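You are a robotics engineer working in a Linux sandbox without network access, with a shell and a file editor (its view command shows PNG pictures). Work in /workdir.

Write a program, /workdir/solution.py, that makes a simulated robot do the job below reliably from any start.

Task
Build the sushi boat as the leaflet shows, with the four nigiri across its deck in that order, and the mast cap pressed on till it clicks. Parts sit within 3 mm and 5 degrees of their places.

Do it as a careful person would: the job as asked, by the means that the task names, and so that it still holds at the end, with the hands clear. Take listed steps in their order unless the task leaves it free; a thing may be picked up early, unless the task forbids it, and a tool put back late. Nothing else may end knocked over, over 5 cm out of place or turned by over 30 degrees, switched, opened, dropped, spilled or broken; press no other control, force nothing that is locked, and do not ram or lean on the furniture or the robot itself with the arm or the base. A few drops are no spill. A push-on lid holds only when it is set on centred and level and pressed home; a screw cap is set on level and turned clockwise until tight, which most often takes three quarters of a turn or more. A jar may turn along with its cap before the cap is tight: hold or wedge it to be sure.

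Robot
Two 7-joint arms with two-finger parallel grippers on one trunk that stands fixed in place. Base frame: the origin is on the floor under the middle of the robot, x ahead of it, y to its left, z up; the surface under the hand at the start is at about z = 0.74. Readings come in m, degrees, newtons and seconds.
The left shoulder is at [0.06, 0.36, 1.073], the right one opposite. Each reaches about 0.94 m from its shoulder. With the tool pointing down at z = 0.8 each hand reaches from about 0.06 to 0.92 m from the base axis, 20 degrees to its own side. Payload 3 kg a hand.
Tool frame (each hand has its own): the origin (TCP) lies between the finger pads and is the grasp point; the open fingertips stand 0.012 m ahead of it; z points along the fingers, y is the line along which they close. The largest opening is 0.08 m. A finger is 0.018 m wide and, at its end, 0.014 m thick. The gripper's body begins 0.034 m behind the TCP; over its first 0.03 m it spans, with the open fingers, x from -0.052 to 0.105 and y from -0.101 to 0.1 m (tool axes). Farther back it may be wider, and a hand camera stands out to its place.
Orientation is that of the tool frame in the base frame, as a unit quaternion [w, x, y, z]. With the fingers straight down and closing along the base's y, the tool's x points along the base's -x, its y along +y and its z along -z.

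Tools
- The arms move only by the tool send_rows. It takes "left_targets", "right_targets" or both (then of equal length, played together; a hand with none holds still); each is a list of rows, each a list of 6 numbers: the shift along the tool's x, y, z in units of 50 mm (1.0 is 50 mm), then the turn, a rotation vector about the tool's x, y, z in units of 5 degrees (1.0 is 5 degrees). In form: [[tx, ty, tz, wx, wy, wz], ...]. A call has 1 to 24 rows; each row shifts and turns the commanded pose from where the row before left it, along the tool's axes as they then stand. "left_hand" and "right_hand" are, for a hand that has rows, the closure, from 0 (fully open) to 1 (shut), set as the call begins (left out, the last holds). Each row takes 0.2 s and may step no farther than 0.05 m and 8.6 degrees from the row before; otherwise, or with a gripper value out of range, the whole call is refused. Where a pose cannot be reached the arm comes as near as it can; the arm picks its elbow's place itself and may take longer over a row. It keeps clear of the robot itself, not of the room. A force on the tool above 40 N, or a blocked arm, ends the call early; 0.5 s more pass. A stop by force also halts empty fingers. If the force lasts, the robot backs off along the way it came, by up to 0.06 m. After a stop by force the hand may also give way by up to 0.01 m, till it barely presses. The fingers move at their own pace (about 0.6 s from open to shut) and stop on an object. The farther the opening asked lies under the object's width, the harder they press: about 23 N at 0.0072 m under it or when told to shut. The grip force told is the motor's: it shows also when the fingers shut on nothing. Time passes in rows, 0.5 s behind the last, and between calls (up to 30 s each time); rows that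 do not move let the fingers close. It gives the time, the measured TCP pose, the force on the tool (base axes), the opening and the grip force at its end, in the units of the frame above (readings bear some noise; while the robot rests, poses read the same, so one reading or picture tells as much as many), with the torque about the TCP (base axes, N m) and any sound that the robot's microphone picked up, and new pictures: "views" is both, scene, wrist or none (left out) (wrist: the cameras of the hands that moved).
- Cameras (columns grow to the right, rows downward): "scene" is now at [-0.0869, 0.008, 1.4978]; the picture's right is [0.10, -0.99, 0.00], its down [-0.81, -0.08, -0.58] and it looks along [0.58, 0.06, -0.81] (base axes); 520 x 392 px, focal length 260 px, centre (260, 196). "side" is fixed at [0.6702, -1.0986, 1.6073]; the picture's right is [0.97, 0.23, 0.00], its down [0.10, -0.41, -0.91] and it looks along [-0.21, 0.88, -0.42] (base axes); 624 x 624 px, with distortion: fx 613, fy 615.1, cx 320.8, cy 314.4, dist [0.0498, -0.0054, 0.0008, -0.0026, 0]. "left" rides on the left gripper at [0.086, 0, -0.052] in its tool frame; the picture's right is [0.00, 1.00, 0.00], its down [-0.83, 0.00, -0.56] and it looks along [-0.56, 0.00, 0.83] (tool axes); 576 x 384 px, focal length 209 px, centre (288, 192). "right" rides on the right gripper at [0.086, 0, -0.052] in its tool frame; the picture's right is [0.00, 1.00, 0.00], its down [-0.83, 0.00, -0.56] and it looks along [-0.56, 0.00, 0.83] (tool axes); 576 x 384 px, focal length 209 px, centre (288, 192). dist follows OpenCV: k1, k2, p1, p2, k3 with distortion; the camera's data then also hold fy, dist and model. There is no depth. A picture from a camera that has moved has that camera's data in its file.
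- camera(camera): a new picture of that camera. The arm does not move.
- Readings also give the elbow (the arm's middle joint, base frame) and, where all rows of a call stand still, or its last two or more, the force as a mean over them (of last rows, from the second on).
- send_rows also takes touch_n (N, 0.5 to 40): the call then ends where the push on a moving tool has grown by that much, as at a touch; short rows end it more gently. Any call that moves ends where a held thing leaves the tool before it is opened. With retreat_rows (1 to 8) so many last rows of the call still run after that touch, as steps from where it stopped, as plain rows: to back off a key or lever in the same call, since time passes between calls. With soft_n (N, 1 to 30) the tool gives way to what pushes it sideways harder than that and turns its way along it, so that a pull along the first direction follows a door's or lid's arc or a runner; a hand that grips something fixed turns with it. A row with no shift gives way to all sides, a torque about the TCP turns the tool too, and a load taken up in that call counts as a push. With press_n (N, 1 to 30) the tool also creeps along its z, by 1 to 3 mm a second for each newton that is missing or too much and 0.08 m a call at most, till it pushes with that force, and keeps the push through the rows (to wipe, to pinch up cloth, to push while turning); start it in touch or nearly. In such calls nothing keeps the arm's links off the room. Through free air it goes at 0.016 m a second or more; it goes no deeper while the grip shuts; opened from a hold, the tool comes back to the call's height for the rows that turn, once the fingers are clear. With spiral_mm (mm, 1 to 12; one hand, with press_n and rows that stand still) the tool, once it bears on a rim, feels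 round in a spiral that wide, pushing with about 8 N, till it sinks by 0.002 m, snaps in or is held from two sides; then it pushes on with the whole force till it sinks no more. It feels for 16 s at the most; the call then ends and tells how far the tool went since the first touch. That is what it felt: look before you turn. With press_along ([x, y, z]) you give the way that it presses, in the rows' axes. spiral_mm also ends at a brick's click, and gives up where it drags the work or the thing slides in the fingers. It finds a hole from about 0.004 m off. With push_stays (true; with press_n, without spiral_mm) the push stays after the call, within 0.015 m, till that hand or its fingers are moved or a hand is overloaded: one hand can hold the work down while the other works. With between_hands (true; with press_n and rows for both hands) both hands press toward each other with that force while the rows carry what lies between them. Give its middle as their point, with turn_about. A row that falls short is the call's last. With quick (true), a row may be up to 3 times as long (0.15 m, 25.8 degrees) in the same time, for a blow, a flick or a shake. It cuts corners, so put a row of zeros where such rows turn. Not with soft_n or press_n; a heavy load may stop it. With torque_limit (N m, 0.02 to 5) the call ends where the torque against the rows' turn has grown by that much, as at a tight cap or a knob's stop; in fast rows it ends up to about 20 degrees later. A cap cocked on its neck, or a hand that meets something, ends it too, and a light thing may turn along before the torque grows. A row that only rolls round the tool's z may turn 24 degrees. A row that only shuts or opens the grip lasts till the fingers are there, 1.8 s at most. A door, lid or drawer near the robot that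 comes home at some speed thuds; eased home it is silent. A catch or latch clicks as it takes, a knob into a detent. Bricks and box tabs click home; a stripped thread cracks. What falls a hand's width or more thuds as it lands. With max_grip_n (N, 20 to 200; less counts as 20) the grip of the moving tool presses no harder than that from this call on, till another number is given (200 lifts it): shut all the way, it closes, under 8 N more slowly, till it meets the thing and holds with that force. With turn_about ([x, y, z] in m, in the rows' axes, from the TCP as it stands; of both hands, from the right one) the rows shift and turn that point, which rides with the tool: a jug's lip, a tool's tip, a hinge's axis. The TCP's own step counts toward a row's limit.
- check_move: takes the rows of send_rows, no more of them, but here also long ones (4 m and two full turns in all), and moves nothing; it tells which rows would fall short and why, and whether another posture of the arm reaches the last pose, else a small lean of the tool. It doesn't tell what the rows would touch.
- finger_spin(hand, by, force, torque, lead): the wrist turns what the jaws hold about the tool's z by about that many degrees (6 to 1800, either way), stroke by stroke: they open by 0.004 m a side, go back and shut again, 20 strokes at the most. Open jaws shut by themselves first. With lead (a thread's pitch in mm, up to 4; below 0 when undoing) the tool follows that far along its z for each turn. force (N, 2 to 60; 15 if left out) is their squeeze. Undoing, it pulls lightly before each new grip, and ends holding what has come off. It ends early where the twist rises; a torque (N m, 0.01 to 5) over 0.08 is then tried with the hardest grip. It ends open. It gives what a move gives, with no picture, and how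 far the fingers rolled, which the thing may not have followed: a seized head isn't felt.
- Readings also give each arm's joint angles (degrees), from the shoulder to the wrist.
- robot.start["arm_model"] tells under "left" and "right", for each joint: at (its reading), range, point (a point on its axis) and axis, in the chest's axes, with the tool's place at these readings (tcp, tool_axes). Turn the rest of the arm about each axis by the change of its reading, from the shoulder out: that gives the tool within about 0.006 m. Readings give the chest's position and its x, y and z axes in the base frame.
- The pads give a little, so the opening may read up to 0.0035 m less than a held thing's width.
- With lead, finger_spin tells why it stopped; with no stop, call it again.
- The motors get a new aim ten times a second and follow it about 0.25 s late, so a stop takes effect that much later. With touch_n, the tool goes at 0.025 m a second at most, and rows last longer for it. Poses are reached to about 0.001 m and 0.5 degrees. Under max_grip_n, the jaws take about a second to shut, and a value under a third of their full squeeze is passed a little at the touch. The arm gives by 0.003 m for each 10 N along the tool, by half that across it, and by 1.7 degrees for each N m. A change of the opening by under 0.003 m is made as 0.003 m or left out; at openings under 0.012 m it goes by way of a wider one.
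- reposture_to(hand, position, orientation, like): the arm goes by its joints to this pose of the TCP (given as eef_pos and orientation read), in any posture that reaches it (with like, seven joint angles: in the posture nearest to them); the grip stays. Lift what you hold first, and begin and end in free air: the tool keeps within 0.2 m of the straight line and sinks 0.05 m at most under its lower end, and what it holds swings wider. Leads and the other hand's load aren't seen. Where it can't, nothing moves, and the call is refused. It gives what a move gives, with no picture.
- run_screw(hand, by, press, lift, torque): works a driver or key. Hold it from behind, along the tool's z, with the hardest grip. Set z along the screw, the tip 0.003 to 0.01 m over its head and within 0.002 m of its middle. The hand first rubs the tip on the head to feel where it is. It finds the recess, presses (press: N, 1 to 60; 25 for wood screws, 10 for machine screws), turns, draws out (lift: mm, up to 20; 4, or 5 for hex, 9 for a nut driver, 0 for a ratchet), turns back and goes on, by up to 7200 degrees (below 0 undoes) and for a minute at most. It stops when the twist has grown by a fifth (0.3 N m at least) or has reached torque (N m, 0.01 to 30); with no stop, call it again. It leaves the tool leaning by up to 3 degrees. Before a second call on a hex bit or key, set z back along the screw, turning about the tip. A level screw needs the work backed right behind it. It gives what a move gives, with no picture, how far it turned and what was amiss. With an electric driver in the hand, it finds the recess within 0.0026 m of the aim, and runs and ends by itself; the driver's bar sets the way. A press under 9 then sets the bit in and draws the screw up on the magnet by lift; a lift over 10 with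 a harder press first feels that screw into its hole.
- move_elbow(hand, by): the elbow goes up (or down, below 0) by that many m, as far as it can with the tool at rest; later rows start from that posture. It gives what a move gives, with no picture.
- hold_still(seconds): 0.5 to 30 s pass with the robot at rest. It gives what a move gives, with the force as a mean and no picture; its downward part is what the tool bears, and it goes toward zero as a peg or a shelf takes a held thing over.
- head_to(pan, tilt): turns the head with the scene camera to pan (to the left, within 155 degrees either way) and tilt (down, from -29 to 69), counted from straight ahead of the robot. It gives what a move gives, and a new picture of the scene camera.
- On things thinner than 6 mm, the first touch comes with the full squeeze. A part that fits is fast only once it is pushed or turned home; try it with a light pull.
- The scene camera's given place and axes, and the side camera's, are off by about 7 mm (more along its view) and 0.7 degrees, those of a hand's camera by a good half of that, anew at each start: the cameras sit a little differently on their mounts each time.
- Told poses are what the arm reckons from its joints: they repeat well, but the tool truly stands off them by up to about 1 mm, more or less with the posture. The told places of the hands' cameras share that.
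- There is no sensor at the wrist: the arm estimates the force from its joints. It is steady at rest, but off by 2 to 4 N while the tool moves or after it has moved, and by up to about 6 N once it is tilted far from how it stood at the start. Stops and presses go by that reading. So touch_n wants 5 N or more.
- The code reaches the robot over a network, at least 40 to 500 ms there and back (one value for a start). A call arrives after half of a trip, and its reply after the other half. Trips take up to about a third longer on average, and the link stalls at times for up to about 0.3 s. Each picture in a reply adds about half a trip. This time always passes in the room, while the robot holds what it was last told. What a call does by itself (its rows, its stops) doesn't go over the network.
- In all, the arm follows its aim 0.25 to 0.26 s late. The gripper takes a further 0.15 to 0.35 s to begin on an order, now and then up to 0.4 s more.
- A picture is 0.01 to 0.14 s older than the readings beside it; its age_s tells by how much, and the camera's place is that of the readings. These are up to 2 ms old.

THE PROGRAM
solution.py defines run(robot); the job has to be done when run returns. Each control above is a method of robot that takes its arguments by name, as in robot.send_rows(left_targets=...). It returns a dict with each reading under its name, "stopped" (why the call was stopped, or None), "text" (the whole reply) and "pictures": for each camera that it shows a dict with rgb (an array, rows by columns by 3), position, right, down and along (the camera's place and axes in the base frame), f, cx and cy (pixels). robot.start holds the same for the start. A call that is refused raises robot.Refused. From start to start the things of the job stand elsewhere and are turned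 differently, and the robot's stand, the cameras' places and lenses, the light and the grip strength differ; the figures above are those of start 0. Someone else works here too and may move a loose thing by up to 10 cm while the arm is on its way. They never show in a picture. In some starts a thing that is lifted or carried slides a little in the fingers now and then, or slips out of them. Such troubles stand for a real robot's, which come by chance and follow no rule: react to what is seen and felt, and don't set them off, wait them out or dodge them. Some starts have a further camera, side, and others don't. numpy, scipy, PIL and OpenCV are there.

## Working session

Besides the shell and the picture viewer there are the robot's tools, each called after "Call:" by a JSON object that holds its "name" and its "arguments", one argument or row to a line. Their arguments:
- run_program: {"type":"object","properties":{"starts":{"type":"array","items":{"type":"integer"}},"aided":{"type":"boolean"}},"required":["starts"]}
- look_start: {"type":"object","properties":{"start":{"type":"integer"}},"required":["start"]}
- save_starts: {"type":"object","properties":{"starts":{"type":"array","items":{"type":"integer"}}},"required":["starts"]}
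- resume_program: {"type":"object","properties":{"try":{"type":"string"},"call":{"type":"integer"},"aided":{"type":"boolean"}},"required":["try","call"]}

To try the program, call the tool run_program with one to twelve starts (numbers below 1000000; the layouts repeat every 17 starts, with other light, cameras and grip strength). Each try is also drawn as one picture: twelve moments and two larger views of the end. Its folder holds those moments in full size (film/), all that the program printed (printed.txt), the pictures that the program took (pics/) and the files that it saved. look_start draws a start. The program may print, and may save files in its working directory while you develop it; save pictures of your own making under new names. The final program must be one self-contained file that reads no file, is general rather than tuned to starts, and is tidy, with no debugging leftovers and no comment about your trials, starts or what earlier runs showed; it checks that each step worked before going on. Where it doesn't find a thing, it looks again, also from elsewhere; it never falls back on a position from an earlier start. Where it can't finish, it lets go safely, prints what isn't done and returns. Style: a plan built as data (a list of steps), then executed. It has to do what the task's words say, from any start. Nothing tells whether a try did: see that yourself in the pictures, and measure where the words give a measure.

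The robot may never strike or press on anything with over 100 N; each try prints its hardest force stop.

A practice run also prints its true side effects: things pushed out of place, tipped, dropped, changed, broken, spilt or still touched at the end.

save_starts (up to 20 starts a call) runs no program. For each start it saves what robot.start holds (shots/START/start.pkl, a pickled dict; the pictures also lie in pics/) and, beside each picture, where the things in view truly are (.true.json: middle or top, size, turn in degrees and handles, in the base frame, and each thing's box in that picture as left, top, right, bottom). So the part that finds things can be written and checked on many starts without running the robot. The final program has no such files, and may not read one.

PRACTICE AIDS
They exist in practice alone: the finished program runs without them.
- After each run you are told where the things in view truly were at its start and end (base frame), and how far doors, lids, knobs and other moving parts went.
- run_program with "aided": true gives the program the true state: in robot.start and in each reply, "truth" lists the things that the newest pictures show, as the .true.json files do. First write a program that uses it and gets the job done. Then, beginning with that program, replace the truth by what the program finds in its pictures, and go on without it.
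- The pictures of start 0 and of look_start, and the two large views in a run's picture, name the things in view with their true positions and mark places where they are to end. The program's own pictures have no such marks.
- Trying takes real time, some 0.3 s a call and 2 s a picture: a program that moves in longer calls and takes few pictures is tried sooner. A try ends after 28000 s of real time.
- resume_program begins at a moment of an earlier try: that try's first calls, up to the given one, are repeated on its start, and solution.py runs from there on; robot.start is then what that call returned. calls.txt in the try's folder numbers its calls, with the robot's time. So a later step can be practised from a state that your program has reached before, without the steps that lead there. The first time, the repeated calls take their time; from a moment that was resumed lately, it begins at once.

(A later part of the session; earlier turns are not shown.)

```bash
cd /workdir; cat src/m_plan.py src/n_job.py
```

```text
# ---------------------------------------------------------------- choosing grips
# A room is the gap beside each finger and the margin round the hand (mm), and the cost of working that tightly.

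ROOMS_TO_TAKE = ((9, 8, 0), (6, 4, 1), (3, 2, 3))
ROOMS_TO_LEAVE = ((4, 5, 0), (3, 2, 1.5))
ROOMS_TO_KEEP = (*ROOMS_TO_TAKE, (2.5, 0.5, 5))
CAMERA_PLACE, LINE_OF_SIGHT = np.array([(0.086, 0, -0.052), (-0.56, 0, 0.83)])  # in the frame of the tool
RISES = np.array([0, 8, 16, 26, 40, 60, 80]) * MM
FINGERTIP = grips((0, 0, 12), 0, (0, 20, 40))
MEETING_PLACES = ((0.52, 0, 0.96), (0.52, 0, 1.1))
HOPELESS = 35  # the cost from which on any other way is worth a try
cost_of = attrgetter('cost')


@dataclass
class Hold:
    """A way for an arm to have its fingers round a thing that is at this pose."""
    grip: Grip
    pose: np.ndarray
    opening: float
    cost: float
    arm: Arm = None
    parking: bool = False
    onward: 'Hold' = None  # by which the other arm takes the thing over

    @property
    def tool(self):
        return self.pose @ self.grip.pose


def clear_holds(thing, pose, choices, obstacles, rooms):
    """The holds to which the hand can come straight down without touching anything else."""
    obstacles = obstacles[np.linalg.norm(obstacles - pose[:3, 3], axis=1) < 0.32]
    tree = cKDTree(obstacles)
    for grip in choices:
        spun = pose @ thing.spins
        rolls, downs = np.abs(spun[:, 2, :3] @ grip.pose[:3, 1]), -spun[:, 2, :3] @ grip.pose[:3, 2]
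        camera_down = spun[:, 2, :3] @ grip.pose[:3, :3] @ LINE_OF_SIGHT < -0.25
        for k in np.flatnonzero((rolls < min(rolls.min() + 0.04, 0.7)) & (downs > -0.35) & camera_down):
            for gap, margin, cost in rooms:
                hold = Hold(grip, spun[k], min(grip.width + 2 * gap * MM, FULLY_OPEN),
                            grip.cost + cost + 5 * (1 - max(downs[k], 0.5)))
                hand = hand_shape(round(hold.opening / MM), margin)
                if all(hand.clearance(raised(hold.tool, rise), obstacles, MM) > 0 for rise in RISES):
                    sight = np.linspace(apply(raised(hold.tool, 0.04), CAMERA_PLACE), hold.tool[:3, 3], 20)[:-3]
                    yield replace(hold, cost=hold.cost + 3 * (tree.query(sight)[0].min() < 5 * MM))
                    break


def holds(thing, pose, choices, arms, obstacles, rooms):
    """The clear holds that the arms can reach, the cheapest first."""
    clear, result = list(clear_holds(thing, pose, choices, obstacles, rooms)), []
    for arm in arms if clear else []:
        tools = np.array([hold.tool for hold in clear])
        postures, strain = arm.chain.postures(tools)
        higher = postures
        for rise in (0.04, 0.08):
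            higher, reached = arm.chain.solve(shift(z=rise) @ tools, higher, rounds=20)
            strain += np.where(reached & (higher[:, 3] < 162 * DEG), arm.chain.strain(higher) / 2, np.inf)
        strain = strain / 3 + 20 * np.maximum(0, -arm.outward * tools[:, 1, 3] - 0.15)
        strain += [2 * thing.misses[arm, hold.grip] ** 3 for hold in clear]
        result += [replace(hold, arm=arm, cost=hold.cost + extra) for hold, posture, extra in zip(clear, postures, strain)
                   if np.isfinite(extra) and arm.links_clear(posture, obstacles)]
    return sorted(result, key=cost_of)


def cheapest(options):
    """An option is a cost, the hold by which to take a thing and the hold by which to leave it."""
    return min(options, key=itemgetter(0), default=(np.inf, None, None))


def best_pair(takes, leaves):
    """The cheapest way to take a thing and leave it with one arm and one grip."""
    return cheapest((take.cost + leave.cost, take, leave) for take in takes for leave in leaves
                    if take.arm is leave.arm and take.grip is leave.grip)


def best_grips(found):
    return list(dict.fromkeys(hold.grip for hold in found))[:24]


def tipped(thing, pose):
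    """The pose, and those from which the thing still falls back into it, each with its cost."""
    for angle in (0, -12, 12, -22, 22) if thing.soft else (0,):
        leaning = pose @ turn('y', angle)
        yield raised(leaning, TABLE - thing.shape.lowest(leaning)), abs(angle) / 4


def detour(scene, thing, rest, takes, leaves):
    """The cheapest way to park a thing, lying like rest, where it can be taken as one of the leaves needs it."""
    obstacles, options = scene.obstacles(thing), []
    first, second = ({hold.arm for hold in found} for found in (takes, leaves))
    for number, spot in enumerate(scene.free_spots(thing, takes[0].tool[:3, 3])[:10] if takes else []):
        for pose in scene.parking_poses(thing, rest, spot):
            again = holds(thing, pose, best_grips(leaves), second, obstacles, ROOMS_TO_TAKE)
            onward = best_pair(again, leaves)[0] if leaves else 0
            for leaning, extra in tipped(thing, pose) if np.isfinite(onward) else []:
                cost, take, leave = best_pair(takes, holds(thing, leaning, best_grips(takes), first, obstacles, ROOMS_TO_LEAVE))
                if take:
                    options.append((cost + extra + onward + 4, take, replace(leave, parking=True)))
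        if any(cost < takes[0].cost + 14 or number > 3 for cost, _, _ in options):
            break
    return cheapest(options)


def hands_clear(first, second):
    """Whether two hands can each come to their hold and leave it while the other is at its own."""
    hand, other = (hand_shape(round(hold.opening / MM), 0) for hold in (first, second))
    ways = (shift(z=one) @ inverse(first.tool) @ second.tool @ shift(z=-two)
            for one, two in ((0, 0), (0, 0.03), (0, 0.06), (0.03, 0), (0.06, 0)))
    return not any(hand.contains(apply(way, other.skin.points), 10 * MM).any() for way in ways)


def meetings(first, second):
    """Poses in which to hold a thing out so that the hands of these two holds come from their own sides."""
    between = (first.tool + second.tool)[:3, 3] / 2
    across = Rotation.align_vectors([(0, first.arm.outward, 0)], [(second.tool - first.tool)[:3, 2]])[0]
    facing = from_vector(np.r_[0, 0, 0, across.as_rotvec()]) @ shift(*-between)
    return np.array([shift(*place) @ turn('y', angle) @ facing for place in MEETING_PLACES for angle in range(0, 360, 30)])


def relay(scene, thing, takes, arms):
    """The cheapest way to take a thing and pass it to the other hand, which grips it from its top."""
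    obstacles, options = scene.obstacles(thing), []
    from_top = [grip for grip in thing.grips if grip.final and grip.pose[2, 2] < -0.99]
    pairs = sorted(itertools.product(takes[:12], from_top), key=lambda pair: pair[0].cost + pair[1].cost)
    for (take, grip), spin in itertools.product(pairs, thing.spins[::thing.folds // 8 + 1]):
        giving = replace(take, pose=np.eye(4))
        taking = Hold(grip, spin, grip.width + 0.018, grip.cost, next(arm for arm in arms if arm is not take.arm))
        if len(options) < 6 and hands_clear(giving, taking):
            poses = meetings(giving, taking)
            strains = sum(hold.arm.strains(poses @ hold.tool, obstacles) for hold in (giving, taking))
            strains += [10 * (pose[2, 3] - TABLE) if thing.shape.clearance(pose, obstacles) > 0.025 else np.inf
                        for pose in poses]
            if np.isfinite(strains.min()):
                options.append((take.cost + grip.cost + strains.min(), take,
                                replace(giving, pose=poses[strains.argmin()], onward=taking)))
    return cheapest(options)


def choose(scene, thing, goal, arms, direct=True):
    """The holds by which to take a thing and to leave it: at its goal if that is easy, else parked on the way."""
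    obstacles = scene.obstacles(thing)
    takes = holds(thing, thing.pose, thing.grips, arms, obstacles, ROOMS_TO_TAKE)
    leaves = holds(thing, goal, [grip for grip in thing.grips if grip.final], arms, obstacles, ROOMS_TO_LEAVE)
    best = best_pair(takes, leaves if direct else [])
    if thing.rests and leaves and best[0] > leaves[0].cost + 7:
        best = cheapest([best, detour(scene, thing, thing.rests[0], takes, leaves)])
    if best[0] > HOPELESS and tilt_of(thing.pose) > 60 and not thing.soft:
        best = cheapest([best, relay(scene, thing, takes, arms)])
    if best[0] > HOPELESS and thing.rests:
        best = cheapest([best, detour(scene, thing, thing.rests[-1], takes, [])])
    if not best[1] and thing.rests:
        as_it_lies = levelled(thing)
        best = detour(scene, thing, shift(*-as_it_lies[:3, 3]) @ as_it_lies, takes, [])
    return best


def way_out(scene, thing, arms):
    """For a thing that lies too near others to be gripped: a fingertip hold on its top, and a pull toward the open."""
    obstacles, points = scene.obstacles(thing), apply(thing.pose, thing.shape.skin.points)
    top, tree, options = points[points[:, 2] > points[:, 2].max() - 2 * MM], cKDTree(obstacles[:, :2]), []
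    point = top[np.argmax(np.minimum(tree.query(top[:, :2])[0], 0.03) - 0.3 * np.linalg.norm(top - thing.middle, axis=1))]
    tips = holds(replace(thing, folds=12), shift(*point), FINGERTIP, arms, obstacles, ROOMS_TO_LEAVE)
    tightest = min(thing.shape.clearance(raised(thing.pose, 4 * MM), obstacles), 0)
    for distance, angle in itertools.product((0.03, 0.06, 0.09, 0.12, 0.16, 0.2), np.arange(0, 360, 10) * DEG):
        way = line(np.eye(4), shift(distance * np.cos(angle), distance * np.sin(angle)), 0.01, 6)[1:]
        end = thing.at(way[-1] @ thing.pose)
        free = all(thing.shape.clearance(raised(pull @ thing.pose, 4 * MM), obstacles) > tightest for pull in way)
        for tip in tips if free and scene.on_ground(end.middle[None])[0] else []:
            if all(tip.arm.clearance(pull @ tip.tool, obstacles, 0, 1) > 0 for pull in way):
                if holds(thing, end.pose, thing.grips, arms, obstacles, ROOMS_TO_TAKE[:2]):
                    return tip, way[-1]
                options.append((tree.query(end.middle[:2])[0], tip, way[-1]))
                break
    if not options:
        raise Setback(f'found no way to grip the {thing.name}')
    return max(options, key=itemgetter(0))[1:]


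# ---------------------------------------------------------------- doing the job

SURVEY = [(0.48, 0.33, 0), (0.53, 0.42, -90), (0.62, 0.33, 180), (0.56, 0.02, 180), (0.55, 0.02, 0), (0.53, 0.25, 90)]
ANY_LEVEL = (0, 12, HULL_TOP)
FIRST_FOUND = ('slate', 'deck', *RAILINGS, 'roof', 'cabin')
FEELERS = ((0, 0), (0, 0), (1.5, 0), (-1.5, 0), (0, 1.3), (0, -1.3), (3.2, 0), (-3.2, 0))  # mm along and across the pads


@dataclass
class Step:
    action: Callable
    part: str = 'parts'
    seat: tuple = (0, 0, 0)  # mm, in the frame of the base
    depth: float = 0         # mm that the part slides in or on
    push: float = 6          # N
    on: str = 'hull'         # what bears the part

    def __str__(self):
        return f'{self.action.__name__} {self.part}'.replace('_', ' ')


class Builder:
    def __init__(self, robot):
        self.robot, self.scene = robot, Scene()
        self.arms = [Arm(robot, side) for side in ('left', 'right')]

    def base(self, step):
        """The mast and the sail have some play, so each is the base for what goes on it; else the hull is."""
        return self.scene[step.on if self.scene[step.on].hangs else 'hull']

    def goal(self, step):
        return self.base(step).pose @ shift(*np.multiply(step.seat, MM))

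    def arm_near(self, point):
        return self.arms[int(point[1] < 0)]

    # ---- moving and looking

    def travel(self, arm, goal):
        others = [other.body() for other in self.arms if other is not arm and not other.at_home]
        arm.travel(goal, np.vstack([self.scene.obstacles(), *others]))

    def withdraw(self, arm):
        if not arm.at_home:
            self.travel(arm, arm.home)

    def go(self, arm, goal):
        for other in self.arms:
            if other is not arm:
                self.withdraw(other)
        self.travel(arm, goal)

    def look_near(self, arm, tool, height):
        """Pictures from both sides, and then from this height (m) above a pose of the tool."""
        aside, above = tool[:3, 1], raised(tool, height)
        back, views = unit(np.cross(aside, UP)), []
        level = max(0, -tool[:3, 2] @ back) ** 2
        for side in (1, -1):
            offsets = ((50 + 35 * level) * back + 35 * side * aside + (20 - 45 * level) * UP,
                       90 * level * back + 45 * side * aside + 30 * UP)
            poses = (shift(*offset * MM) @ above for offset in offsets)
            pose = next((pose for pose in poses if arm.can_reach(pose, self.scene.obstacles())), None)
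            if pose is not None:
                self.go(arm, pose)
                views.append(arm.take_picture())
        self.go(arm, above)
        return views + [arm.take_picture()]

    def look_over(self, arm, stations, distance):
        """Pictures from high up; a station is a point to look at and a bearing to look along."""
        views = []
        for point, bearing in stations:
            pose = arm.camera.viewpoint(np.array(point), distance, bearing, 70)
            if arm.can_reach(pose, self.scene.obstacles()):
                self.go(arm, pose)
                views.append(arm.take_picture())
        return views

    def look_round(self, arm, point, distance):
        first = RANDOM.uniform(-135, -45)
        return self.look_over(arm, [(point, first + 90 * k) for k in range(4)], distance)

    def look_everywhere(self, arms, distance=0.36):
        return [view for arm in arms for view in self.look_over(
            arm, [((x, arm.outward * y, TABLE), arm.outward * bearing) for x, y, bearing in SURVEY], distance)]

    def spot(self, thing, views, lifts=(0, 12), near=UP, radius=np.inf):
        """Looks for a thing in these pictures, and tells whether it is there."""
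        model, others = self.scene.as_built(thing)
        lifts = lifts if thing.rests or len(lifts) == 1 else [0]
        pose = find(model, views, others, lifts, near, radius) if views else None
        if pose is not None:
            self.scene.relocate(thing, pose)
        return pose is not None

    def locate(self, thing, views, near=UP, radius=np.inf):
        """Like spot, for a thing that has been seen before and may since have come to lie anywhere."""
        perched = thing.stands or thing.shape.lowest(thing.pose) > LEVELS[-1] + 0.02
        if perched and self.refit(thing, UPRIGHT, views) and self.shows(thing, *views):
            return True
        return self.spot(thing, views, ANY_LEVEL, near, radius)

    def search(self, thing, arm, near):
        """Finds a thing that isn't where it was thought to be: round that place first, then everywhere."""
        thing.allow_falls()
        for distance in (0.36, 0.24):
            views = self.look_round(arm, (*near[:2], TABLE), distance)
            if self.locate(thing, views, near, 0.2):
                return
        if not self.locate(thing, views + self.look_everywhere([arm] if arm.load else self.arms)):
< truncated lines 293-439 >
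...       finally:
            empty = hold if giver.load else giver.taken
            empty.arm.set_fingers(empty.opening)
            empty.arm.move(empty.arm.aim @ stand_off, 0.01)
            self.withdraw(empty.arm)
        fit(thing, BETWEEN_PADS, [taker.take_picture()], self.scene.known())

    def lower(self, arm, pose, depth=0, push=6):
        """Sets the load down at a pose, the last mm of depth in or on its seat, or else lifts it off again."""
        thing = arm.load
        home = pose @ inverse(thing.pose)
        arm.settle(raised(home, (depth + 4) * MM))
        for force in (push, 2 * push)[:1 if thing.name == 'cap' else 2]:
            arm.move(raised(home, 0 if thing.soft else -(4 + 0.6 * force) * MM), 0.002, touch=force)
            if not depth:
                return True
            self.refit_load(arm, arm.take_picture())
            proud = (arm.pose @ thing.pose - pose)[2, 3] / MM
            if -4 < proud < 2:
                return True
            if not 0 < proud < depth - 2:
                break
        arm.move(raised(arm.aim, (depth + 10 - proud) * MM), 0.005, rest=0)
        return False

    def release(self, arm, opening):
        """Opens the fingers where they are, and rises till they are clear."""
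        thing, arm.load = arm.load, None
        thing.pose, thing.held = arm.pose @ thing.pose, False
        thing.misses.clear()
        arm.set_fingers(opening)
        arm.move(raised(arm.aim, 0.045), 0.01)

    def held_holds(self, arm, pose):
        """The ways to bring what the arm holds, as it now sits in the fingers, to a pose."""
        grip = Grip(inverse(arm.load.pose), arm.opening + 1.5 * MM)
        return holds(arm.load, pose, [grip], [arm], self.scene.obstacles(), ROOMS_TO_LEAVE)

    def park(self, arm):
        """Sets what the arm holds down on an open part of the table, or else where it came from."""
        thing, scene = arm.load, self.scene
        found = self.held_holds(arm, arm.leave.pose) if arm.leave.parking else []
        for rest, spot in itertools.product(thing.rests or thing.falls[:1], scene.free_spots(thing, arm.aim[:3, 3])):
            found = found or [replace(hold, cost=hold.cost + extra) for pose in scene.parking_poses(thing, rest, spot)
                              for leaning, extra in tipped(thing, pose) for hold in self.held_holds(arm, leaning)]
        hold = min(found, key=cost_of, default=arm.taken)
        depth = STAND_DEPTH * thing.at(hold.pose).stands
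        self.go(arm, raised(hold.pose, (depth + 25) * MM) @ inverse(thing.pose))
        self.refit_load(arm, arm.take_picture())
        if not self.lower(arm, hold.pose, depth):
            raise Setback(f'cannot put the {thing.name} back')
        self.release(arm, hold.opening + 6 * MM)
        thing.pose = hold.pose if depth else levelled(thing)

    def line_up(self, arm, step, spin):
        """Brings the held part, turned by spin, just over its seat, and corrects both poses on the way down."""
        thing = arm.load

        def hovering(height):
            return raised(self.goal(step) @ spin, (step.depth + height) * MM) @ inverse(thing.pose)

        views = self.look_near(arm, hovering(0), 0.025)
        for height in (14, 7, None):
            self.refit_load(arm, views[-1])
            if thing.hangs:
                fit(thing, HANGING, views, self.scene.known())
            self.refit_base(arm, step, views)
            if height:
                arm.settle(hovering(height))
                views.append(arm.take_picture())

    def insert(self, arm, step):
        """Pushes the held part home. Where it meets the rim of its seat, it is tried again a little to the side."""
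        thing = arm.load
        for x, y in FEELERS:
            found = self.held_holds(arm, self.goal(step))
            if not found:
                break
            spin = inverse(self.goal(step)) @ found[0].pose
            self.line_up(arm, step, spin)
            across = arm.aim[:3, 1]
            aside = shift(*(x * np.cross(across, UP) + y * across) * MM)
            if self.lower(arm, aside @ self.goal(step) @ spin, step.depth, step.push):
                return self.release(arm, found[0].opening)
        if not found or thing.name != 'mast':  # the mast cannot stand by itself, so it stays in the hand
            self.park(arm)
        raise Setback(f'the {thing.name} did not go home')

    def in_place(self, step, arm, views):
        """Whether the pictures show the part on its seat; if they don't, it counts as loose again."""
        scene, thing = self.scene, self.scene[step.part]
        self.refit_base(arm, step, views)
        before, goal = thing.pose, self.goal(step)
        thing.pose = goal
        shown = self.refit(thing, UPRIGHT if thing.soft else SEATED, views) and self.shows(thing, *views)
        error = (thing.middle - apply(goal, thing.shape.middle)) / MM
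        angle = min(apart(thing.pose @ spin, goal)[1] for spin in thing.spins)
        good = shown and np.linalg.norm(error[:2]) < 2.3 and -5 < error[2] < 3 and (angle < 4 or thing.folds > 4)
        scene.built = [part for part in scene.built if part is not thing] + [thing] * bool(good)
        thing.pose = goal if good else before
        return good

    def shed(self, arm):
        """Finds a load that has left the fingers. One that is still in them is first set back by touch alone."""
        thing, origin = arm.load, arm.taken
        if arm.feels():
            if np.linalg.norm((arm.aim - origin.tool)[:2, 3]) > 5 * MM:
                with suppress(Setback):
                    self.go(arm, raised(origin.tool, 0.06))
            arm.move(raised(arm.aim, (origin.tool - arm.aim)[2, 3]), 0.002, touch=6)
        place = apply(arm.pose, thing.middle)
        arm.load, thing.held = None, False
        thing.pose = min(origin.pose, arm.leave.pose, key=lambda pose: np.linalg.norm(pose[:3, 3] - place))
        arm.set_fingers(origin.opening)
        arm.move(raised(arm.aim, 0.03), 0.01, touch=10)
        self.search(thing, arm, place)

    def recover(self):
        """Backs off after a setback, and gives up a load that has slipped or that will go nowhere."""
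        for arm in self.arms:
            if arm.load and (arm.stalls > 6 or not self.follow_load(arm, arm.take_picture())):
                self.shed(arm)
            elif arm.aim[2, 3] < 1.0:
                arm.move(raised(arm.aim, 0.03), 0.01, touch=10)

    def persist(self, attempt, tries=14):
        """Repeats an attempt till it succeeds."""
        trouble = None
        for _ in range(tries):
            try:
                if trouble:
                    self.recover()
                trouble = None
                if attempt():
                    return
            except Setback as setback:
                trouble = setback
                print('Setback:', setback)
        raise Setback(trouble or 'too many tries')

    def pick_up(self, step, take, leave):
        """Takes hold of a part, unless a close look shows that it needs another grip or is in its place already."""
        thing, arm = self.scene[step.part], take.arm
        thing.misses[arm, take.grip] += 1
        hold = self.approach(thing, take)
        seated = np.linalg.norm((thing.pose - self.goal(step))[:3, 3]) < 0.012
        if not (seated and self.in_place(step, arm, self.look_near(arm, arm.aim, 0))) and hold:
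            arm.leave, arm.stalls = leave, 0
            self.grasp(thing, hold, step.depth if seated else STAND_DEPTH * thing.stands)
            thing.misses[arm, take.grip] -= 1

    def ways(self, step, direct):
        """The holds to take and leave a part by. Where there are none, it is looked at anew, and then drawn out."""
        thing = self.scene[step.part]
        _, take, leave = choose(self.scene, thing, self.goal(step), self.arms, direct)
        if not take:
            self.search(thing, self.arm_near(thing.middle), thing.middle)
            _, take, leave = choose(self.scene, thing, self.goal(step), self.arms, direct)
        if not take:
            self.pull_out(thing)
            _, take, leave = choose(self.scene, thing, self.goal(step), self.arms, direct)
        return take, leave

    def carry(self, step, direct=True):
        """Takes a part to its seat, or to an open place on the way. Tells whether it got where it was meant to."""
        thing = self.scene[step.part]
        if not thing.held:
            take, leave = self.ways(step, direct)
            if take:
                self.pick_up(step, take, leave)
            if not thing.held:
                return thing in self.scene.built
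        arm = next(arm for arm in self.arms if arm.load)
        arm.stalls += 1
        if arm.leave.parking or arm.stalls > 3:
            self.park(arm)
            return not direct
        if arm.leave.onward:
            self.hand_over(arm)
            return False
        self.insert(arm, step)
        return self.stays(step, arm, self.look_near(arm, arm.aim, 0.01))

    def shut_in(self, step):
        """The later steps whose parts would be hard to get at once this step is done."""
        scene, part = self.scene, self.scene[step.part]
        seated = apply(self.goal(step), part.shape.skin.points)
        for later in PLAN[PLAN.index(step) + 1:]:
            thing = scene.things.get(later.part)
            if later.action is step.action and not thing.hangs and cKDTree(seated).query(thing.middle)[0] < 0.2:
                now, then = (holds(thing, thing.pose, thing.grips, self.arms, obstacles, ROOMS_TO_TAKE)
                             for obstacles in (scene.obstacles(thing), np.vstack([scene.obstacles(thing, part), seated])))
                if now and (not then or then[0].cost > now[0].cost + 4):
                    yield later

    def stays(self, step, arm, views):
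        """Whether a part that was built in is in its place: by these pictures, or else by more from all round."""
        thing = self.scene[step.part]
        for distance in (None, 0.21, 0.18):
            with suppress(Setback):
                if self.in_place(step, arm, self.look_round(arm, thing.middle, distance) if distance else views):
                    return True
        self.scene.built = [part for part in self.scene.built if part is not thing]
        return False

    def undone(self, steps):
        """Those of the steps whose parts have left their places. What bears a part that is in place is so, too."""
        middle = apply(self.scene['hull'].pose, (-0.04, 0, 0))
        arm, sound = self.arm_near(middle), {'cap'} if self.clicked else set()
        views = self.look_round(arm, middle, 0.24)
        for step in reversed(steps):
            if step.part in sound or self.stays(step, arm, views):
                sound |= {step.part, step.on}
        return [step for step in steps if step.part not in sound]

    def mend(self, steps):
        """Builds in again what has come undone of these steps, and tells whether nothing had."""
        undone = self.undone(steps)
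        for step in reversed(undone):
            thing = self.scene[step.part]
            self.search(thing, self.arm_near(thing.middle), thing.middle)
            if step is not undone[0] and thing.shape.lowest(thing.pose) > TABLE + 0.02:
                self.persist(lambda: self.carry(step, direct=False))
        for step in undone:
            self.build_in(step)
        return not undone

    # ---- the steps

    def build_in(self, step):
        for later in self.shut_in(step):
            self.persist(lambda: self.carry(later, direct=False))
        try:
            self.persist(lambda: self.carry(step), tries=8)
        except Setback:
            self.let_go()
            self.inspect(step)
            self.persist(lambda: self.carry(step))

    def inspect(self, step):
        """Looks over all that was built in before this step, and mends it if need be."""
        steps = [earlier for earlier in PLAN[:PLAN.index(step)] if earlier.action is Builder.build_in]
        self.persist(lambda: self.mend(steps), tries=5)

    def press_home(self, step):
        """Presses on the cap's tip with the shut fingers, harder and harder, till it clicks."""
        cap = self.scene[step.part]
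        on_tip = grips((0, 0, cap.shape.high[2] / MM + 12), 0)

        def attempt():
            found = holds(cap, self.goal(step), on_tip, self.arms, self.scene.obstacles(cap), ROOMS_TO_LEAVE)
            if not found:
                raise Setback('found no way to press the cap')
            arm = found[0].arm
            seat = inverse(self.goal(step)) @ found[0].tool
            if not self.stays(step, arm, self.look_near(arm, found[0].tool, 0.025)):
                return self.build_in(step)
            self.go(arm, raised(self.goal(step) @ seat, 0.025))
            arm.set_fingers(0)
            arm.settle(raised(self.goal(step) @ seat, 0.006))
            touched = not arm.move(raised(arm.aim, -0.014), 0.002, touch=6)
            for force in (12, 18, 24, 30):
                if touched and not self.clicked:
                    arm.press(force)
            arm.move(raised(self.goal(step) @ seat, 0.04), 0.01)
            return self.clicked

        self.persist(lambda: self.clicked or attempt(), tries=5)

    @property
    def clicked(self):
        return any('snap' in arm.sounds for arm in self.arms)

    def let_go(self):
        """Sets down whatever is still held, and takes the hands away."""
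        for arm in self.arms:
            with suppress(Setback):
                self.persist(lambda: not arm.load or self.park(arm), tries=4)
            with suppress(Setback):
                self.persist(lambda: not arm.load or self.shed(arm), tries=3)
            with suppress(Setback):
                self.persist(lambda: arm.at_home or self.withdraw(arm), tries=5)


PLAN = [
    Step(Builder.survey),
    Step(Builder.build_in, 'deck', (0, 0, -12), depth=12, push=10),
    Step(Builder.build_in, RAILINGS[0], (0, PIN_Y, 0), depth=10, push=12),
    Step(Builder.build_in, RAILINGS[1], (0, -PIN_Y, 0), depth=10, push=12),
    Step(Builder.build_in, 'cabin', (PEG, 0, 0), depth=10, push=8),
    Step(Builder.build_in, 'roof', (PEG, 0, 38), depth=8, push=8, on='cabin'),
    *(Step(Builder.build_in, name, (x, 0, 0), on='deck') for name, x in zip(NIGIRI, (-69, -23, 23, 69))),
    Step(Builder.build_in, 'mast', (SOCKET, 0, -12), depth=26, push=9),
    Step(Builder.build_in, 'sail', (0, 0, 80), depth=101, push=8, on='mast'),
    Step(Builder.build_in, 'cap', (0, 0, 93), depth=8, on='sail'),
    Step(Builder.press_home, 'cap', (0, 0, 93), depth=8, on='sail'),
    Step(Builder.inspect),
]


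def run(robot):
    builder = Builder(robot)
    for number, step in enumerate(PLAN):
        try:
            step.action(builder, step)
        except Setback as setback:
            print(f'Stopped: {setback}. Not done:', ', '.join(map(str, PLAN[number:])))
            break
    builder.let_go()
```

```bash
cd /workdir; sed -n 108,262p src/n_job.py; cat src/j_arm.py
```

```text
        for distance in (0.36, 0.24):
            views = self.look_round(arm, (*near[:2], TABLE), distance)
            if self.locate(thing, views, near, 0.2):
                return
        if not self.locate(thing, views + self.look_everywhere([arm] if arm.load else self.arms)):
            raise Setback(f'cannot find the {thing.name}')

    def survey(self, step):
        """Finds everything, and from the same pictures how the cameras sit on the hands."""
        scene, views = self.scene, [arm.take_picture() for arm in self.arms]

        def must_spot(name, lifts=(0, 12)):
            for distance in (0.42, 0.33, None):
                if self.spot(scene[name], views, lifts):
                    return
                if distance:
                    views.extend(self.look_everywhere(self.arms, distance))
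            raise Setback(f'cannot find the {name}')

        def calibrate(names, reaches):
            for name in names:
                scene[name].pose = levelled(scene[name])
            adjust({scene[name]: FLAT for name in names}, views, scene.known(), reaches, [arm.camera for arm in self.arms])

        views += self.look_everywhere(self.arms)
        must_spot('hull')
        calibrate(['hull'], (14, 12, 12, 10, 10, 8, 8, 6, 6, 4, 4, 3, 3, 2))
        scene['hull'].sharpness = Thing.sharpness
        for name in ('leaflet', *FIRST_FOUND):
            must_spot(name)
        calibrate(['hull', *FIRST_FOUND], (8, 8, 6, 6, 5, 5, 4, 4, 3, 3, 2, 2, 1.5, 1.5))
        for name in NIGIRI:
            must_spot(name)
        must_spot('sail', [SAIL_ON_STAND[2, 3] / MM])
        stands = [scene['stand'].at(pose @ inverse(SAIL_ON_STAND)) for pose in scene['sail'].pose @ scene['sail'].spins]
        scene['stand'].pose = max(stands, key=lambda stand: fit(stand, LEVEL, views, scene.known())).pose
        scene['mast'].pose, scene['sail'].pose = scene['stand'].pose @ [MAST_IN_STAND, SAIL_ON_STAND]
        must_spot('cap')
        scene.mark_ground()

    def refit(self, thing, slack, views):
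        """Corrects the pose of a thing if these pictures show it near there, and tells whether they do."""
        trial = thing.at(thing.pose)
        shown = track(trial, slack, views, self.scene.known()) > thing.sharpness
        if shown:
            self.scene.relocate(thing, trial.pose)
        return shown

    def refit_base(self, arm, step, views):
        """Corrects the pose of the hull, where it is in view, and of the part that the step builds on."""
        scene, hull, base = self.scene, self.scene['hull'], self.base(step)
        scene.relocate(hull, levelled(hull))
        in_view = sum(len(view.edges_of(hull, scene.known())) for view in views) > 60
        shown = not in_view or self.refit(hull, LEVEL, views)
        if not shown or (base is not hull and not self.refit(base, IN_SOCKET, views)):
            self.search(hull, arm, hull.middle)
            raise Setback(f'the {base.name} was not where it had been')

    def follow_load(self, arm, view):
        """Follows what the arm holds if it has slid in the fingers, and tells whether it still sits well there."""
        if not arm.feels() or arm.opening < 0.8 * arm.gripped:
            return False
        downs = -np.array([arm.pose[2, :3], arm.taken.tool[2, :3]])
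        pose = pose_in_hand(arm.load, view, self.scene.known(), downs[:1 if downs[0] @ downs[1] > 0.97 else 2])
        if pose is not None:
            arm.load.pose = pose
        return pose is not None

    def refit_load(self, arm, view):
        if not self.follow_load(arm, view):
            raise Setback(f'the {arm.load.name} has slipped')

    # ---- taking and leaving

    def shows(self, thing, *views):
        return shows(thing, views, self.scene.known(thing))

    def gone(self, thing, view):
        """Whether the picture shows the place of a thing without it."""
        in_view, unhidden = (len(view.edges_of(thing, others)) for others in ([], self.scene.known()))
        return unhidden > in_view / 2 and not self.shows(thing, view)

    def approach(self, thing, hold):
        """Goes above a thing and looks again. Gives the hold as it is now, or None if that one won't do any more."""
        arm, before = hold.arm, thing.middle
        roomy = arm.clearance(raised(hold.tool, 0.05), self.scene.obstacles(), FULLY_OPEN) > 0.005
        arm.set_fingers(FULLY_OPEN if roomy else hold.opening)
        views = self.look_near(arm, hold.tool, 0.05)
        if not self.locate(thing, views, before, 0.14) or self.gone(thing, views[-1]):
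            self.search(thing, arm, before)
            return None
        again = holds(thing, thing.pose, [hold.grip], [arm], self.scene.obstacles(thing), ROOMS_TO_KEEP)
        return next((new for new in again if np.less(apart(new.tool, hold.tool), (0.02, 20)).all()), None)

    def close_on(self, thing, hold):
        """Brings the open fingers the last of the way to a hold, and shuts them."""
        arm, width = hold.arm, hold.grip.width
        if not arm.move(hold.tool, 0.004, touch=6) and apart(arm.pose, hold.tool)[0] > 2 * MM:
            raise Setback(f'a finger met something at the {thing.name}')
        if thing.soft:
            arm.squeeze_gently(width, hold.opening)
        else:
            arm.set_fingers(0)
        if not (arm.feels() and 0.5 * width < arm.opening < width + 5 * MM):
            arm.set_fingers(hold.opening)
            raise Setback(f'missed the {thing.name}')
        arm.load, arm.taken, arm.gripped, thing.held = thing, hold, arm.opening, True
        thing.pose = shift(*(inverse(arm.pose) @ hold.tool)[:3, 3] * [1, 0, 1]) @ inverse(hold.grip.pose)

    def grasp(self, thing, hold, depth):
        """Takes hold of a thing and lifts it clear of the depth (mm) that it is sunk in or on something."""
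        arm = hold.arm
        arm.set_fingers(hold.opening)
        top = apply(thing.pose, thing.shape.corners)[:, 2].max()
        arm.settle(raised(hold.tool, np.clip(top + 0.017 - hold.tool[2, 3], 0.02, 0.04)))
        if self.gone(thing, arm.take_picture()):
            raise Setback(f'the {thing.name} is no longer there')
        self.close_on(thing, hold)
        adjust({thing: JUST_GRIPPED}, [arm.take_picture()], self.scene.known())
        arm.move(raised(arm.aim, (depth + 25) * MM), 0.005)
        self.refit_load(arm, arm.take_picture())

    def pull_out(self, thing):
        """Draws a thing out into the open with the shut fingers on its top."""
        tip, pull = way_out(self.scene, thing, self.arms)
        arm, pressing = tip.arm, raised(tip.tool, -(1.5 if thing.soft else 4) * MM)
        arm.set_fingers(0)
        self.go(arm, raised(tip.tool, 0.025))
        arm.move(pressing, 0.003)
        arm.move(pull @ pressing, 0.004)
        thing.pose = pull @ thing.pose
        arm.move(raised(arm.aim, 0.04), 0.01)
        self.search(thing, arm, thing.middle)

    def hand_over(self, giver):
        """Holds the load out, and has the other hand take it."""
        thing, hold, views = giver.load, giver.leave.onward, []
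        taker, stand_off = hold.arm, shift(z=-0.09)
        self.go(giver, giver.leave.pose @ inverse(thing.pose))
        self.refit_load(giver, giver.take_picture())
        offered = replace(thing, pose=giver.pose @ thing.pose @ hold.pose, held=False)
        taker.set_fingers(hold.opening)
        self.travel(taker, offered.pose @ hold.grip.pose @ stand_off)
        try:
            for distance in (0.06, 0.03):
                taker.move(offered.pose @ hold.grip.pose @ shift(z=-distance))
                views.append(taker.take_picture())
            track(offered, FREE, views, self.scene.known(thing))
            self.close_on(thing, replace(hold, pose=offered.pose))
            giver.load = None
            taker.taken = taker.leave = replace(hold, pose=giver.taken.pose, parking=not thing.hangs)
        finally:
            empty = hold if giver.load else giver.taken
            empty.arm.set_fingers(empty.opening)
            empty.arm.move(empty.arm.aim @ stand_off, 0.01)


# ---------------------------------------------------------------- moving an arm

ROW_UNITS = np.repeat([0.05, 5 * DEG], 3)
STILL = [0.0] * 6
FULLY_OPEN = 0.08
TIGHT, ROOMY = -2 * MM, 15 * MM  # margins, beyond the hand's own of 3 mm, for going straight up and for swinging
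RELAXED = np.array([-10, 0, 120, 0, 70]) * DEG  # the inner joints, with the hand high up and pointing down


def rows_along(poses):
    return [(to_vector(inverse(a) @ b) / ROW_UNITS).tolist() for a, b in zip(poses, poses[1:])]


def camera_pose(picture):
    return from_axes(picture['position'], [picture['right'], picture['down'], picture['along']])


class Arm:
    def __init__(self, robot, side):
        self.robot, self.side, self.reading = robot, side, robot.start
        start = robot.start
        self.chain = Chain(start['arm_model'][side], from_axes(start['chest position'], start['chest axes']))
        picture = start['pictures'][side]
        self.camera = Camera(Lens(picture), inverse(self.pose) @ camera_pose(picture))
        self.outward = 1 if side == 'left' else -1
        self.home = shift(0.38, 0.5 * self.outward, 1.08) @ POINT_DOWN
        self.aim, self.sounds, self.stalls, self.gripped = self.pose, '', 0, 0
        self.load = self.taken = self.leave = None  # what it holds, how it took that and how it is to leave it

    def read(self, name):
        return self.reading[f'{self.side}_{name}']

    @property
    def pose(self):
        pose = shift(*self.read('eef_pos'))
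        pose[:3, :3] = Rotation.from_quat(np.roll(self.read('orientation'), -1)).as_matrix()
        return pose

    @property
    def joints(self):
        return np.array(self.read('joint angles')) * DEG

    @property
    def opening(self):
        return self.read('finger_gap')

    @property
    def at_home(self):
        return apart(self.aim, self.home)[0] < 0.02

    def feels(self, force=0.35):
        """Whether the fingers press on something with this force (N); a doubtful reading is taken again."""
        readings = [self.read('finger_force')]
        while len(readings) < 4 and abs(np.mean(readings) - force) < 0.7:
            self.send([STILL])
            readings.append(self.read('finger_force'))
        return self.opening > 3 * MM and np.mean(readings) > force

    def take_picture(self):
        if self.side not in self.reading.get('pictures', {}):
            self.send([STILL], views='wrist')
        picture = self.reading['pictures'][self.side]
        tool = camera_pose(picture) @ inverse(self.camera.nominal)
        tool[:3, 3] = self.pose[:3, 3]
        return View(self.camera, picture['rgb'], tool, self.opening)

    def send(self, rows, **options):
        """Plays the rows and tells why they were stopped, if they were."""
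        for first in range(0, len(rows), 24):
            self.reading = self.robot.send_rows(**{f'{self.side}_targets': rows[first:first + 24]}, **options)
            self.sounds += str(self.reading.get('heard') or '')
            if self.reading['stopped']:
                break
        return self.reading['stopped']

    def move(self, goal, stride=0.03, touch=None, rest=2):
        """Goes in a straight line. Tells whether it got there: with touch (N) it ends at a touch instead."""
        rows = rows_along(line(self.aim, goal, stride, 6)) + [STILL] * rest
        stopped = self.send(rows, **({'touch_n': touch} if touch else {}))
        if stopped and 'as much as was asked' in stopped:
            fine = line(self.aim, goal, 0.2 * MM, 6)
            self.aim = min(fine, key=lambda pose: np.linalg.norm((pose - self.pose)[:3, 3]))
            return False
        self.aim = self.pose if stopped else goal
        if stopped:
            raise Setback(stopped)
        return True

    def settle(self, goal):
        """Goes to a pose in free air. The arm ignores tiny steps, so each try comes in from a little way off."""
        aside = raised(goal, 3 * MM) @ turn('z', 1.2)
        for _ in range(3):
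            rows = rows_along(line(self.aim, aside, 0.005, 6)) + [STILL, *rows_along([aside, goal]), STILL]
            stopped = self.send(rows, touch_n=15)
            self.aim = self.pose
            distance, angle = apart(self.pose, goal)
            if stopped or distance > 6 * MM or angle > 3:
                raise Setback(stopped or 'the arm fell short')
            if distance < 0.6 * MM and angle < 0.2:
                break

    def set_fingers(self, opening):
        closure = float(np.clip(1 - opening / FULLY_OPEN, 0, 1))
        if self.send([STILL] * 4, **{f'{self.side}_hand': closure}):
            self.aim = self.pose

    def squeeze_gently(self, width, opening):
        """The jaws bite hard on a thing that is much wider than asked, so each try asks just a little less."""
        for depth in np.arange(-0.3, 5.5, 0.3):
            self.set_fingers(width - depth * MM)
            if self.feels(1.1):
                return
            self.set_fingers(opening)

    def press(self, force, rows=10):
        """Pushes along the fingers with this force (N)."""
        start = self.aim
        self.send([STILL] * rows, press_n=force)
        sunk = (inverse(start) @ self.pose)[2, 3] + 0.55 * MM * abs(self.read('contact_force')[2])
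        self.aim = start @ shift(z=sunk)

    def clearance(self, pose, obstacles, opening=None, margin=3):
        hand = hand_shape(round((self.opening if opening is None else opening) / MM), margin)
        return hand.clearance(pose, obstacles)

    def links_clear(self, joints, obstacles):
        """Whether forearm and wrist keep off the other arm's column, the table and the obstacles in these postures."""
        tools, points, axes = self.chain.forward(joints)
        elbow, wrist, knuckle = points[:, 3], points[:, 4], tools[:, :3, 3] - 0.21 * tools[:, :3, 2]
        bulge, column = wrist - 0.075 * self.outward * axes[:, 5], self.chain.points[0] * [1, -1, 1]
        if np.linalg.norm((np.vstack([wrist, knuckle, tools[:, :3, 3]]) - column)[:, :2], axis=1).min() < 0.21:
            return False
        for centres, radius in ((wrist, 0.105), (np.vstack([bulge, (elbow + 3 * bulge) / 4]), 0.07),
                                (np.vstack([(elbow + wrist) / 2, (elbow + 3 * wrist) / 4, knuckle]), 0.08)):
            bottom = centres[:, 2].min() - radius
            if bottom < TABLE or (cKDTree(centres).query(obstacles[obstacles[:, 2] > bottom][::3])[0] < radius).any():
                return False
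        return True

    def strains(self, tools, obstacles):
        """The strain of having the tool at each of these poses; inf where it can't be there."""
        postures, strains = self.chain.postures(tools)
        free = [self.links_clear(posture, obstacles) and self.clearance(tool, obstacles) > 0.02
                for tool, posture in zip(tools, postures)]
        return np.where(free, strains, np.inf)

    def body(self):
        """Points on the hand and on what it holds."""
        clouds = [hand_shape(round(self.opening / MM), 0).skin.points]
        clouds += [apply(self.load.pose, self.load.shape.skin.points)] if self.load else []
        return apply(self.pose, np.vstack(clouds))

    def passes(self, poses, obstacles, margin):
        """Whether the hand and its load keep the margin from the obstacles at all these poses."""
        return all(self.clearance(pose, obstacles) > margin and
                   (not self.load or self.load.shape.clearance(pose @ self.load.pose, obstacles) > margin)
                   for pose in poses)

    def legs(self, start, end, depth=3):
        """Postures to pass on the way between two, so that the tool stays near the straight line."""
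        path = np.linspace(start, end, 13)
        tools = self.chain.forward(path)[0]
        straight = np.linspace(tools[0, :3, 3], tools[-1, :3, 3], 13)
        stray = tools[:, :3, 3] - straight
        if depth and (stray[:, 2].min() < -0.015 or np.abs(stray).max() > 0.08):
            middle, reached = self.chain.solve((shift(*-stray[6]) @ tools[6])[None], path[6:7], relax=0, rounds=15)
            if reached[0]:
                return self.legs(start, middle[0], depth - 1) + self.legs(middle[0], end, depth - 1)
        return [end]

    def can_step(self, goal, obstacles):
        """Whether the goal is close by, with a straight way to it that is free."""
        distance, angle = apart(self.aim, goal)
        if distance > 0.13 or angle > 25:
            return False
        posture, reached = self.chain.solve(goal[None], [self.joints], relax=0, rounds=15)
        return (reached[0] and self.links_clear(posture, obstacles)
                and self.passes(line(self.aim, goal, 0.008, 4)[1:], obstacles, 0.005))

    def can_reach(self, goal, obstacles):
        return self.can_step(goal, obstacles) or any(self.routes(goal, obstacles))

    def ladder(self, pose, posture, obstacles):
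        """Poses from this one straight up, as far as the arm can go, each with its posture."""
        poses = np.array([raised(pose, rise) for rise in np.arange(0.0125, max(0.06, 1.16 - pose[2, 3]), 0.0125)])
        postures, reached = self.chain.solve(poses, [posture] * len(poses), relax=0, rounds=15)
        free = [good and self.passes([above], obstacles, TIGHT) for above, good in zip(poses, reached)]
        rungs = [(pose, posture), *zip(poses, postures)][:1 + [*free, False].index(False)]
        return [rung for rung in rungs[:-1] if self.passes(rung[:1], obstacles, ROOMY)][::2] + rungs[-1:]

    def routes(self, goal, obstacles):
        """Free ways to the goal, the simplest first: each is a pose to rise to and the postures to swing through."""
        (posture,), (strain,) = self.chain.postures([goal])
        if not (np.isfinite(strain) and self.links_clear(posture, obstacles) and self.passes([goal], obstacles, TIGHT)):
            return
        ups, downs = self.ladder(self.aim, self.joints, obstacles), self.ladder(goal, posture, obstacles)
        heights = [np.array([pose[2, 3] for pose, _ in rungs]) for rungs in (ups, downs)]
        pairs = dict.fromkeys(tuple(np.abs(own - level).argmin() for own in heights) for level in np.sort(np.hstack(heights)))
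        for by_hub, (up, down) in itertools.product((False, True), pairs):
            (risen, start), (_, end) = ups[up], downs[down]
            hub = np.r_[start[0] + end[0], 2 * RELAXED, start[6] + end[6]] / 2
            postures = self.legs(start, hub) + self.legs(hub, end) if by_hub else self.legs(start, end)
            path = np.vstack([np.linspace(a, b, 2 + int(np.abs(b - a).max() / (2.5 * DEG)))
                              for a, b in zip([start] + postures, postures)])
            if self.passes(self.chain.forward(path)[0], obstacles, ROOMY) and self.links_clear(path, obstacles):
                yield risen, postures

    def swing(self, posture, splits=2):
        """Goes to a posture by the joints; a swing that is refused is tried in halves."""
        pose = self.chain.forward(posture)[0][0]
        orientation = np.roll(Rotation.from_matrix(pose[:3, :3]).as_quat(), 1)
        try:
            self.reading = self.robot.reposture_to(hand=self.side, position=pose[:3, 3].tolist(),
                                                   orientation=orientation.tolist(), like=(posture / DEG).tolist())
        except self.robot.Refused:
            if not splits:
                self.chain.shunned.append(posture)
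                raise
            self.swing((self.joints + posture) / 2, splits - 1)
            return self.swing(posture, splits - 1)
        self.aim = self.pose if self.reading['stopped'] else pose
        if self.reading['stopped']:
            raise Setback(self.reading['stopped'])

    def travel(self, goal, obstacles):
        """Rises as far as it must, swings over to the goal and comes down to it."""
        if self.can_step(goal, obstacles):
            return self.move(goal)
        for _ in range(3):
            risen, postures = next(self.routes(goal, obstacles), (None, None))
            if postures is None:
                break
            if risen[2, 3] > self.aim[2, 3] + MM:
                self.move(risen, rest=0)
            try:
                for posture in postures:
                    self.swing(posture)
            except self.robot.Refused:
                self.move(raised(self.aim, np.clip(1.15 - self.aim[2, 3], 0, 0.04)))
                continue
            return self.move(goal)
        raise Setback('found no free way')
```

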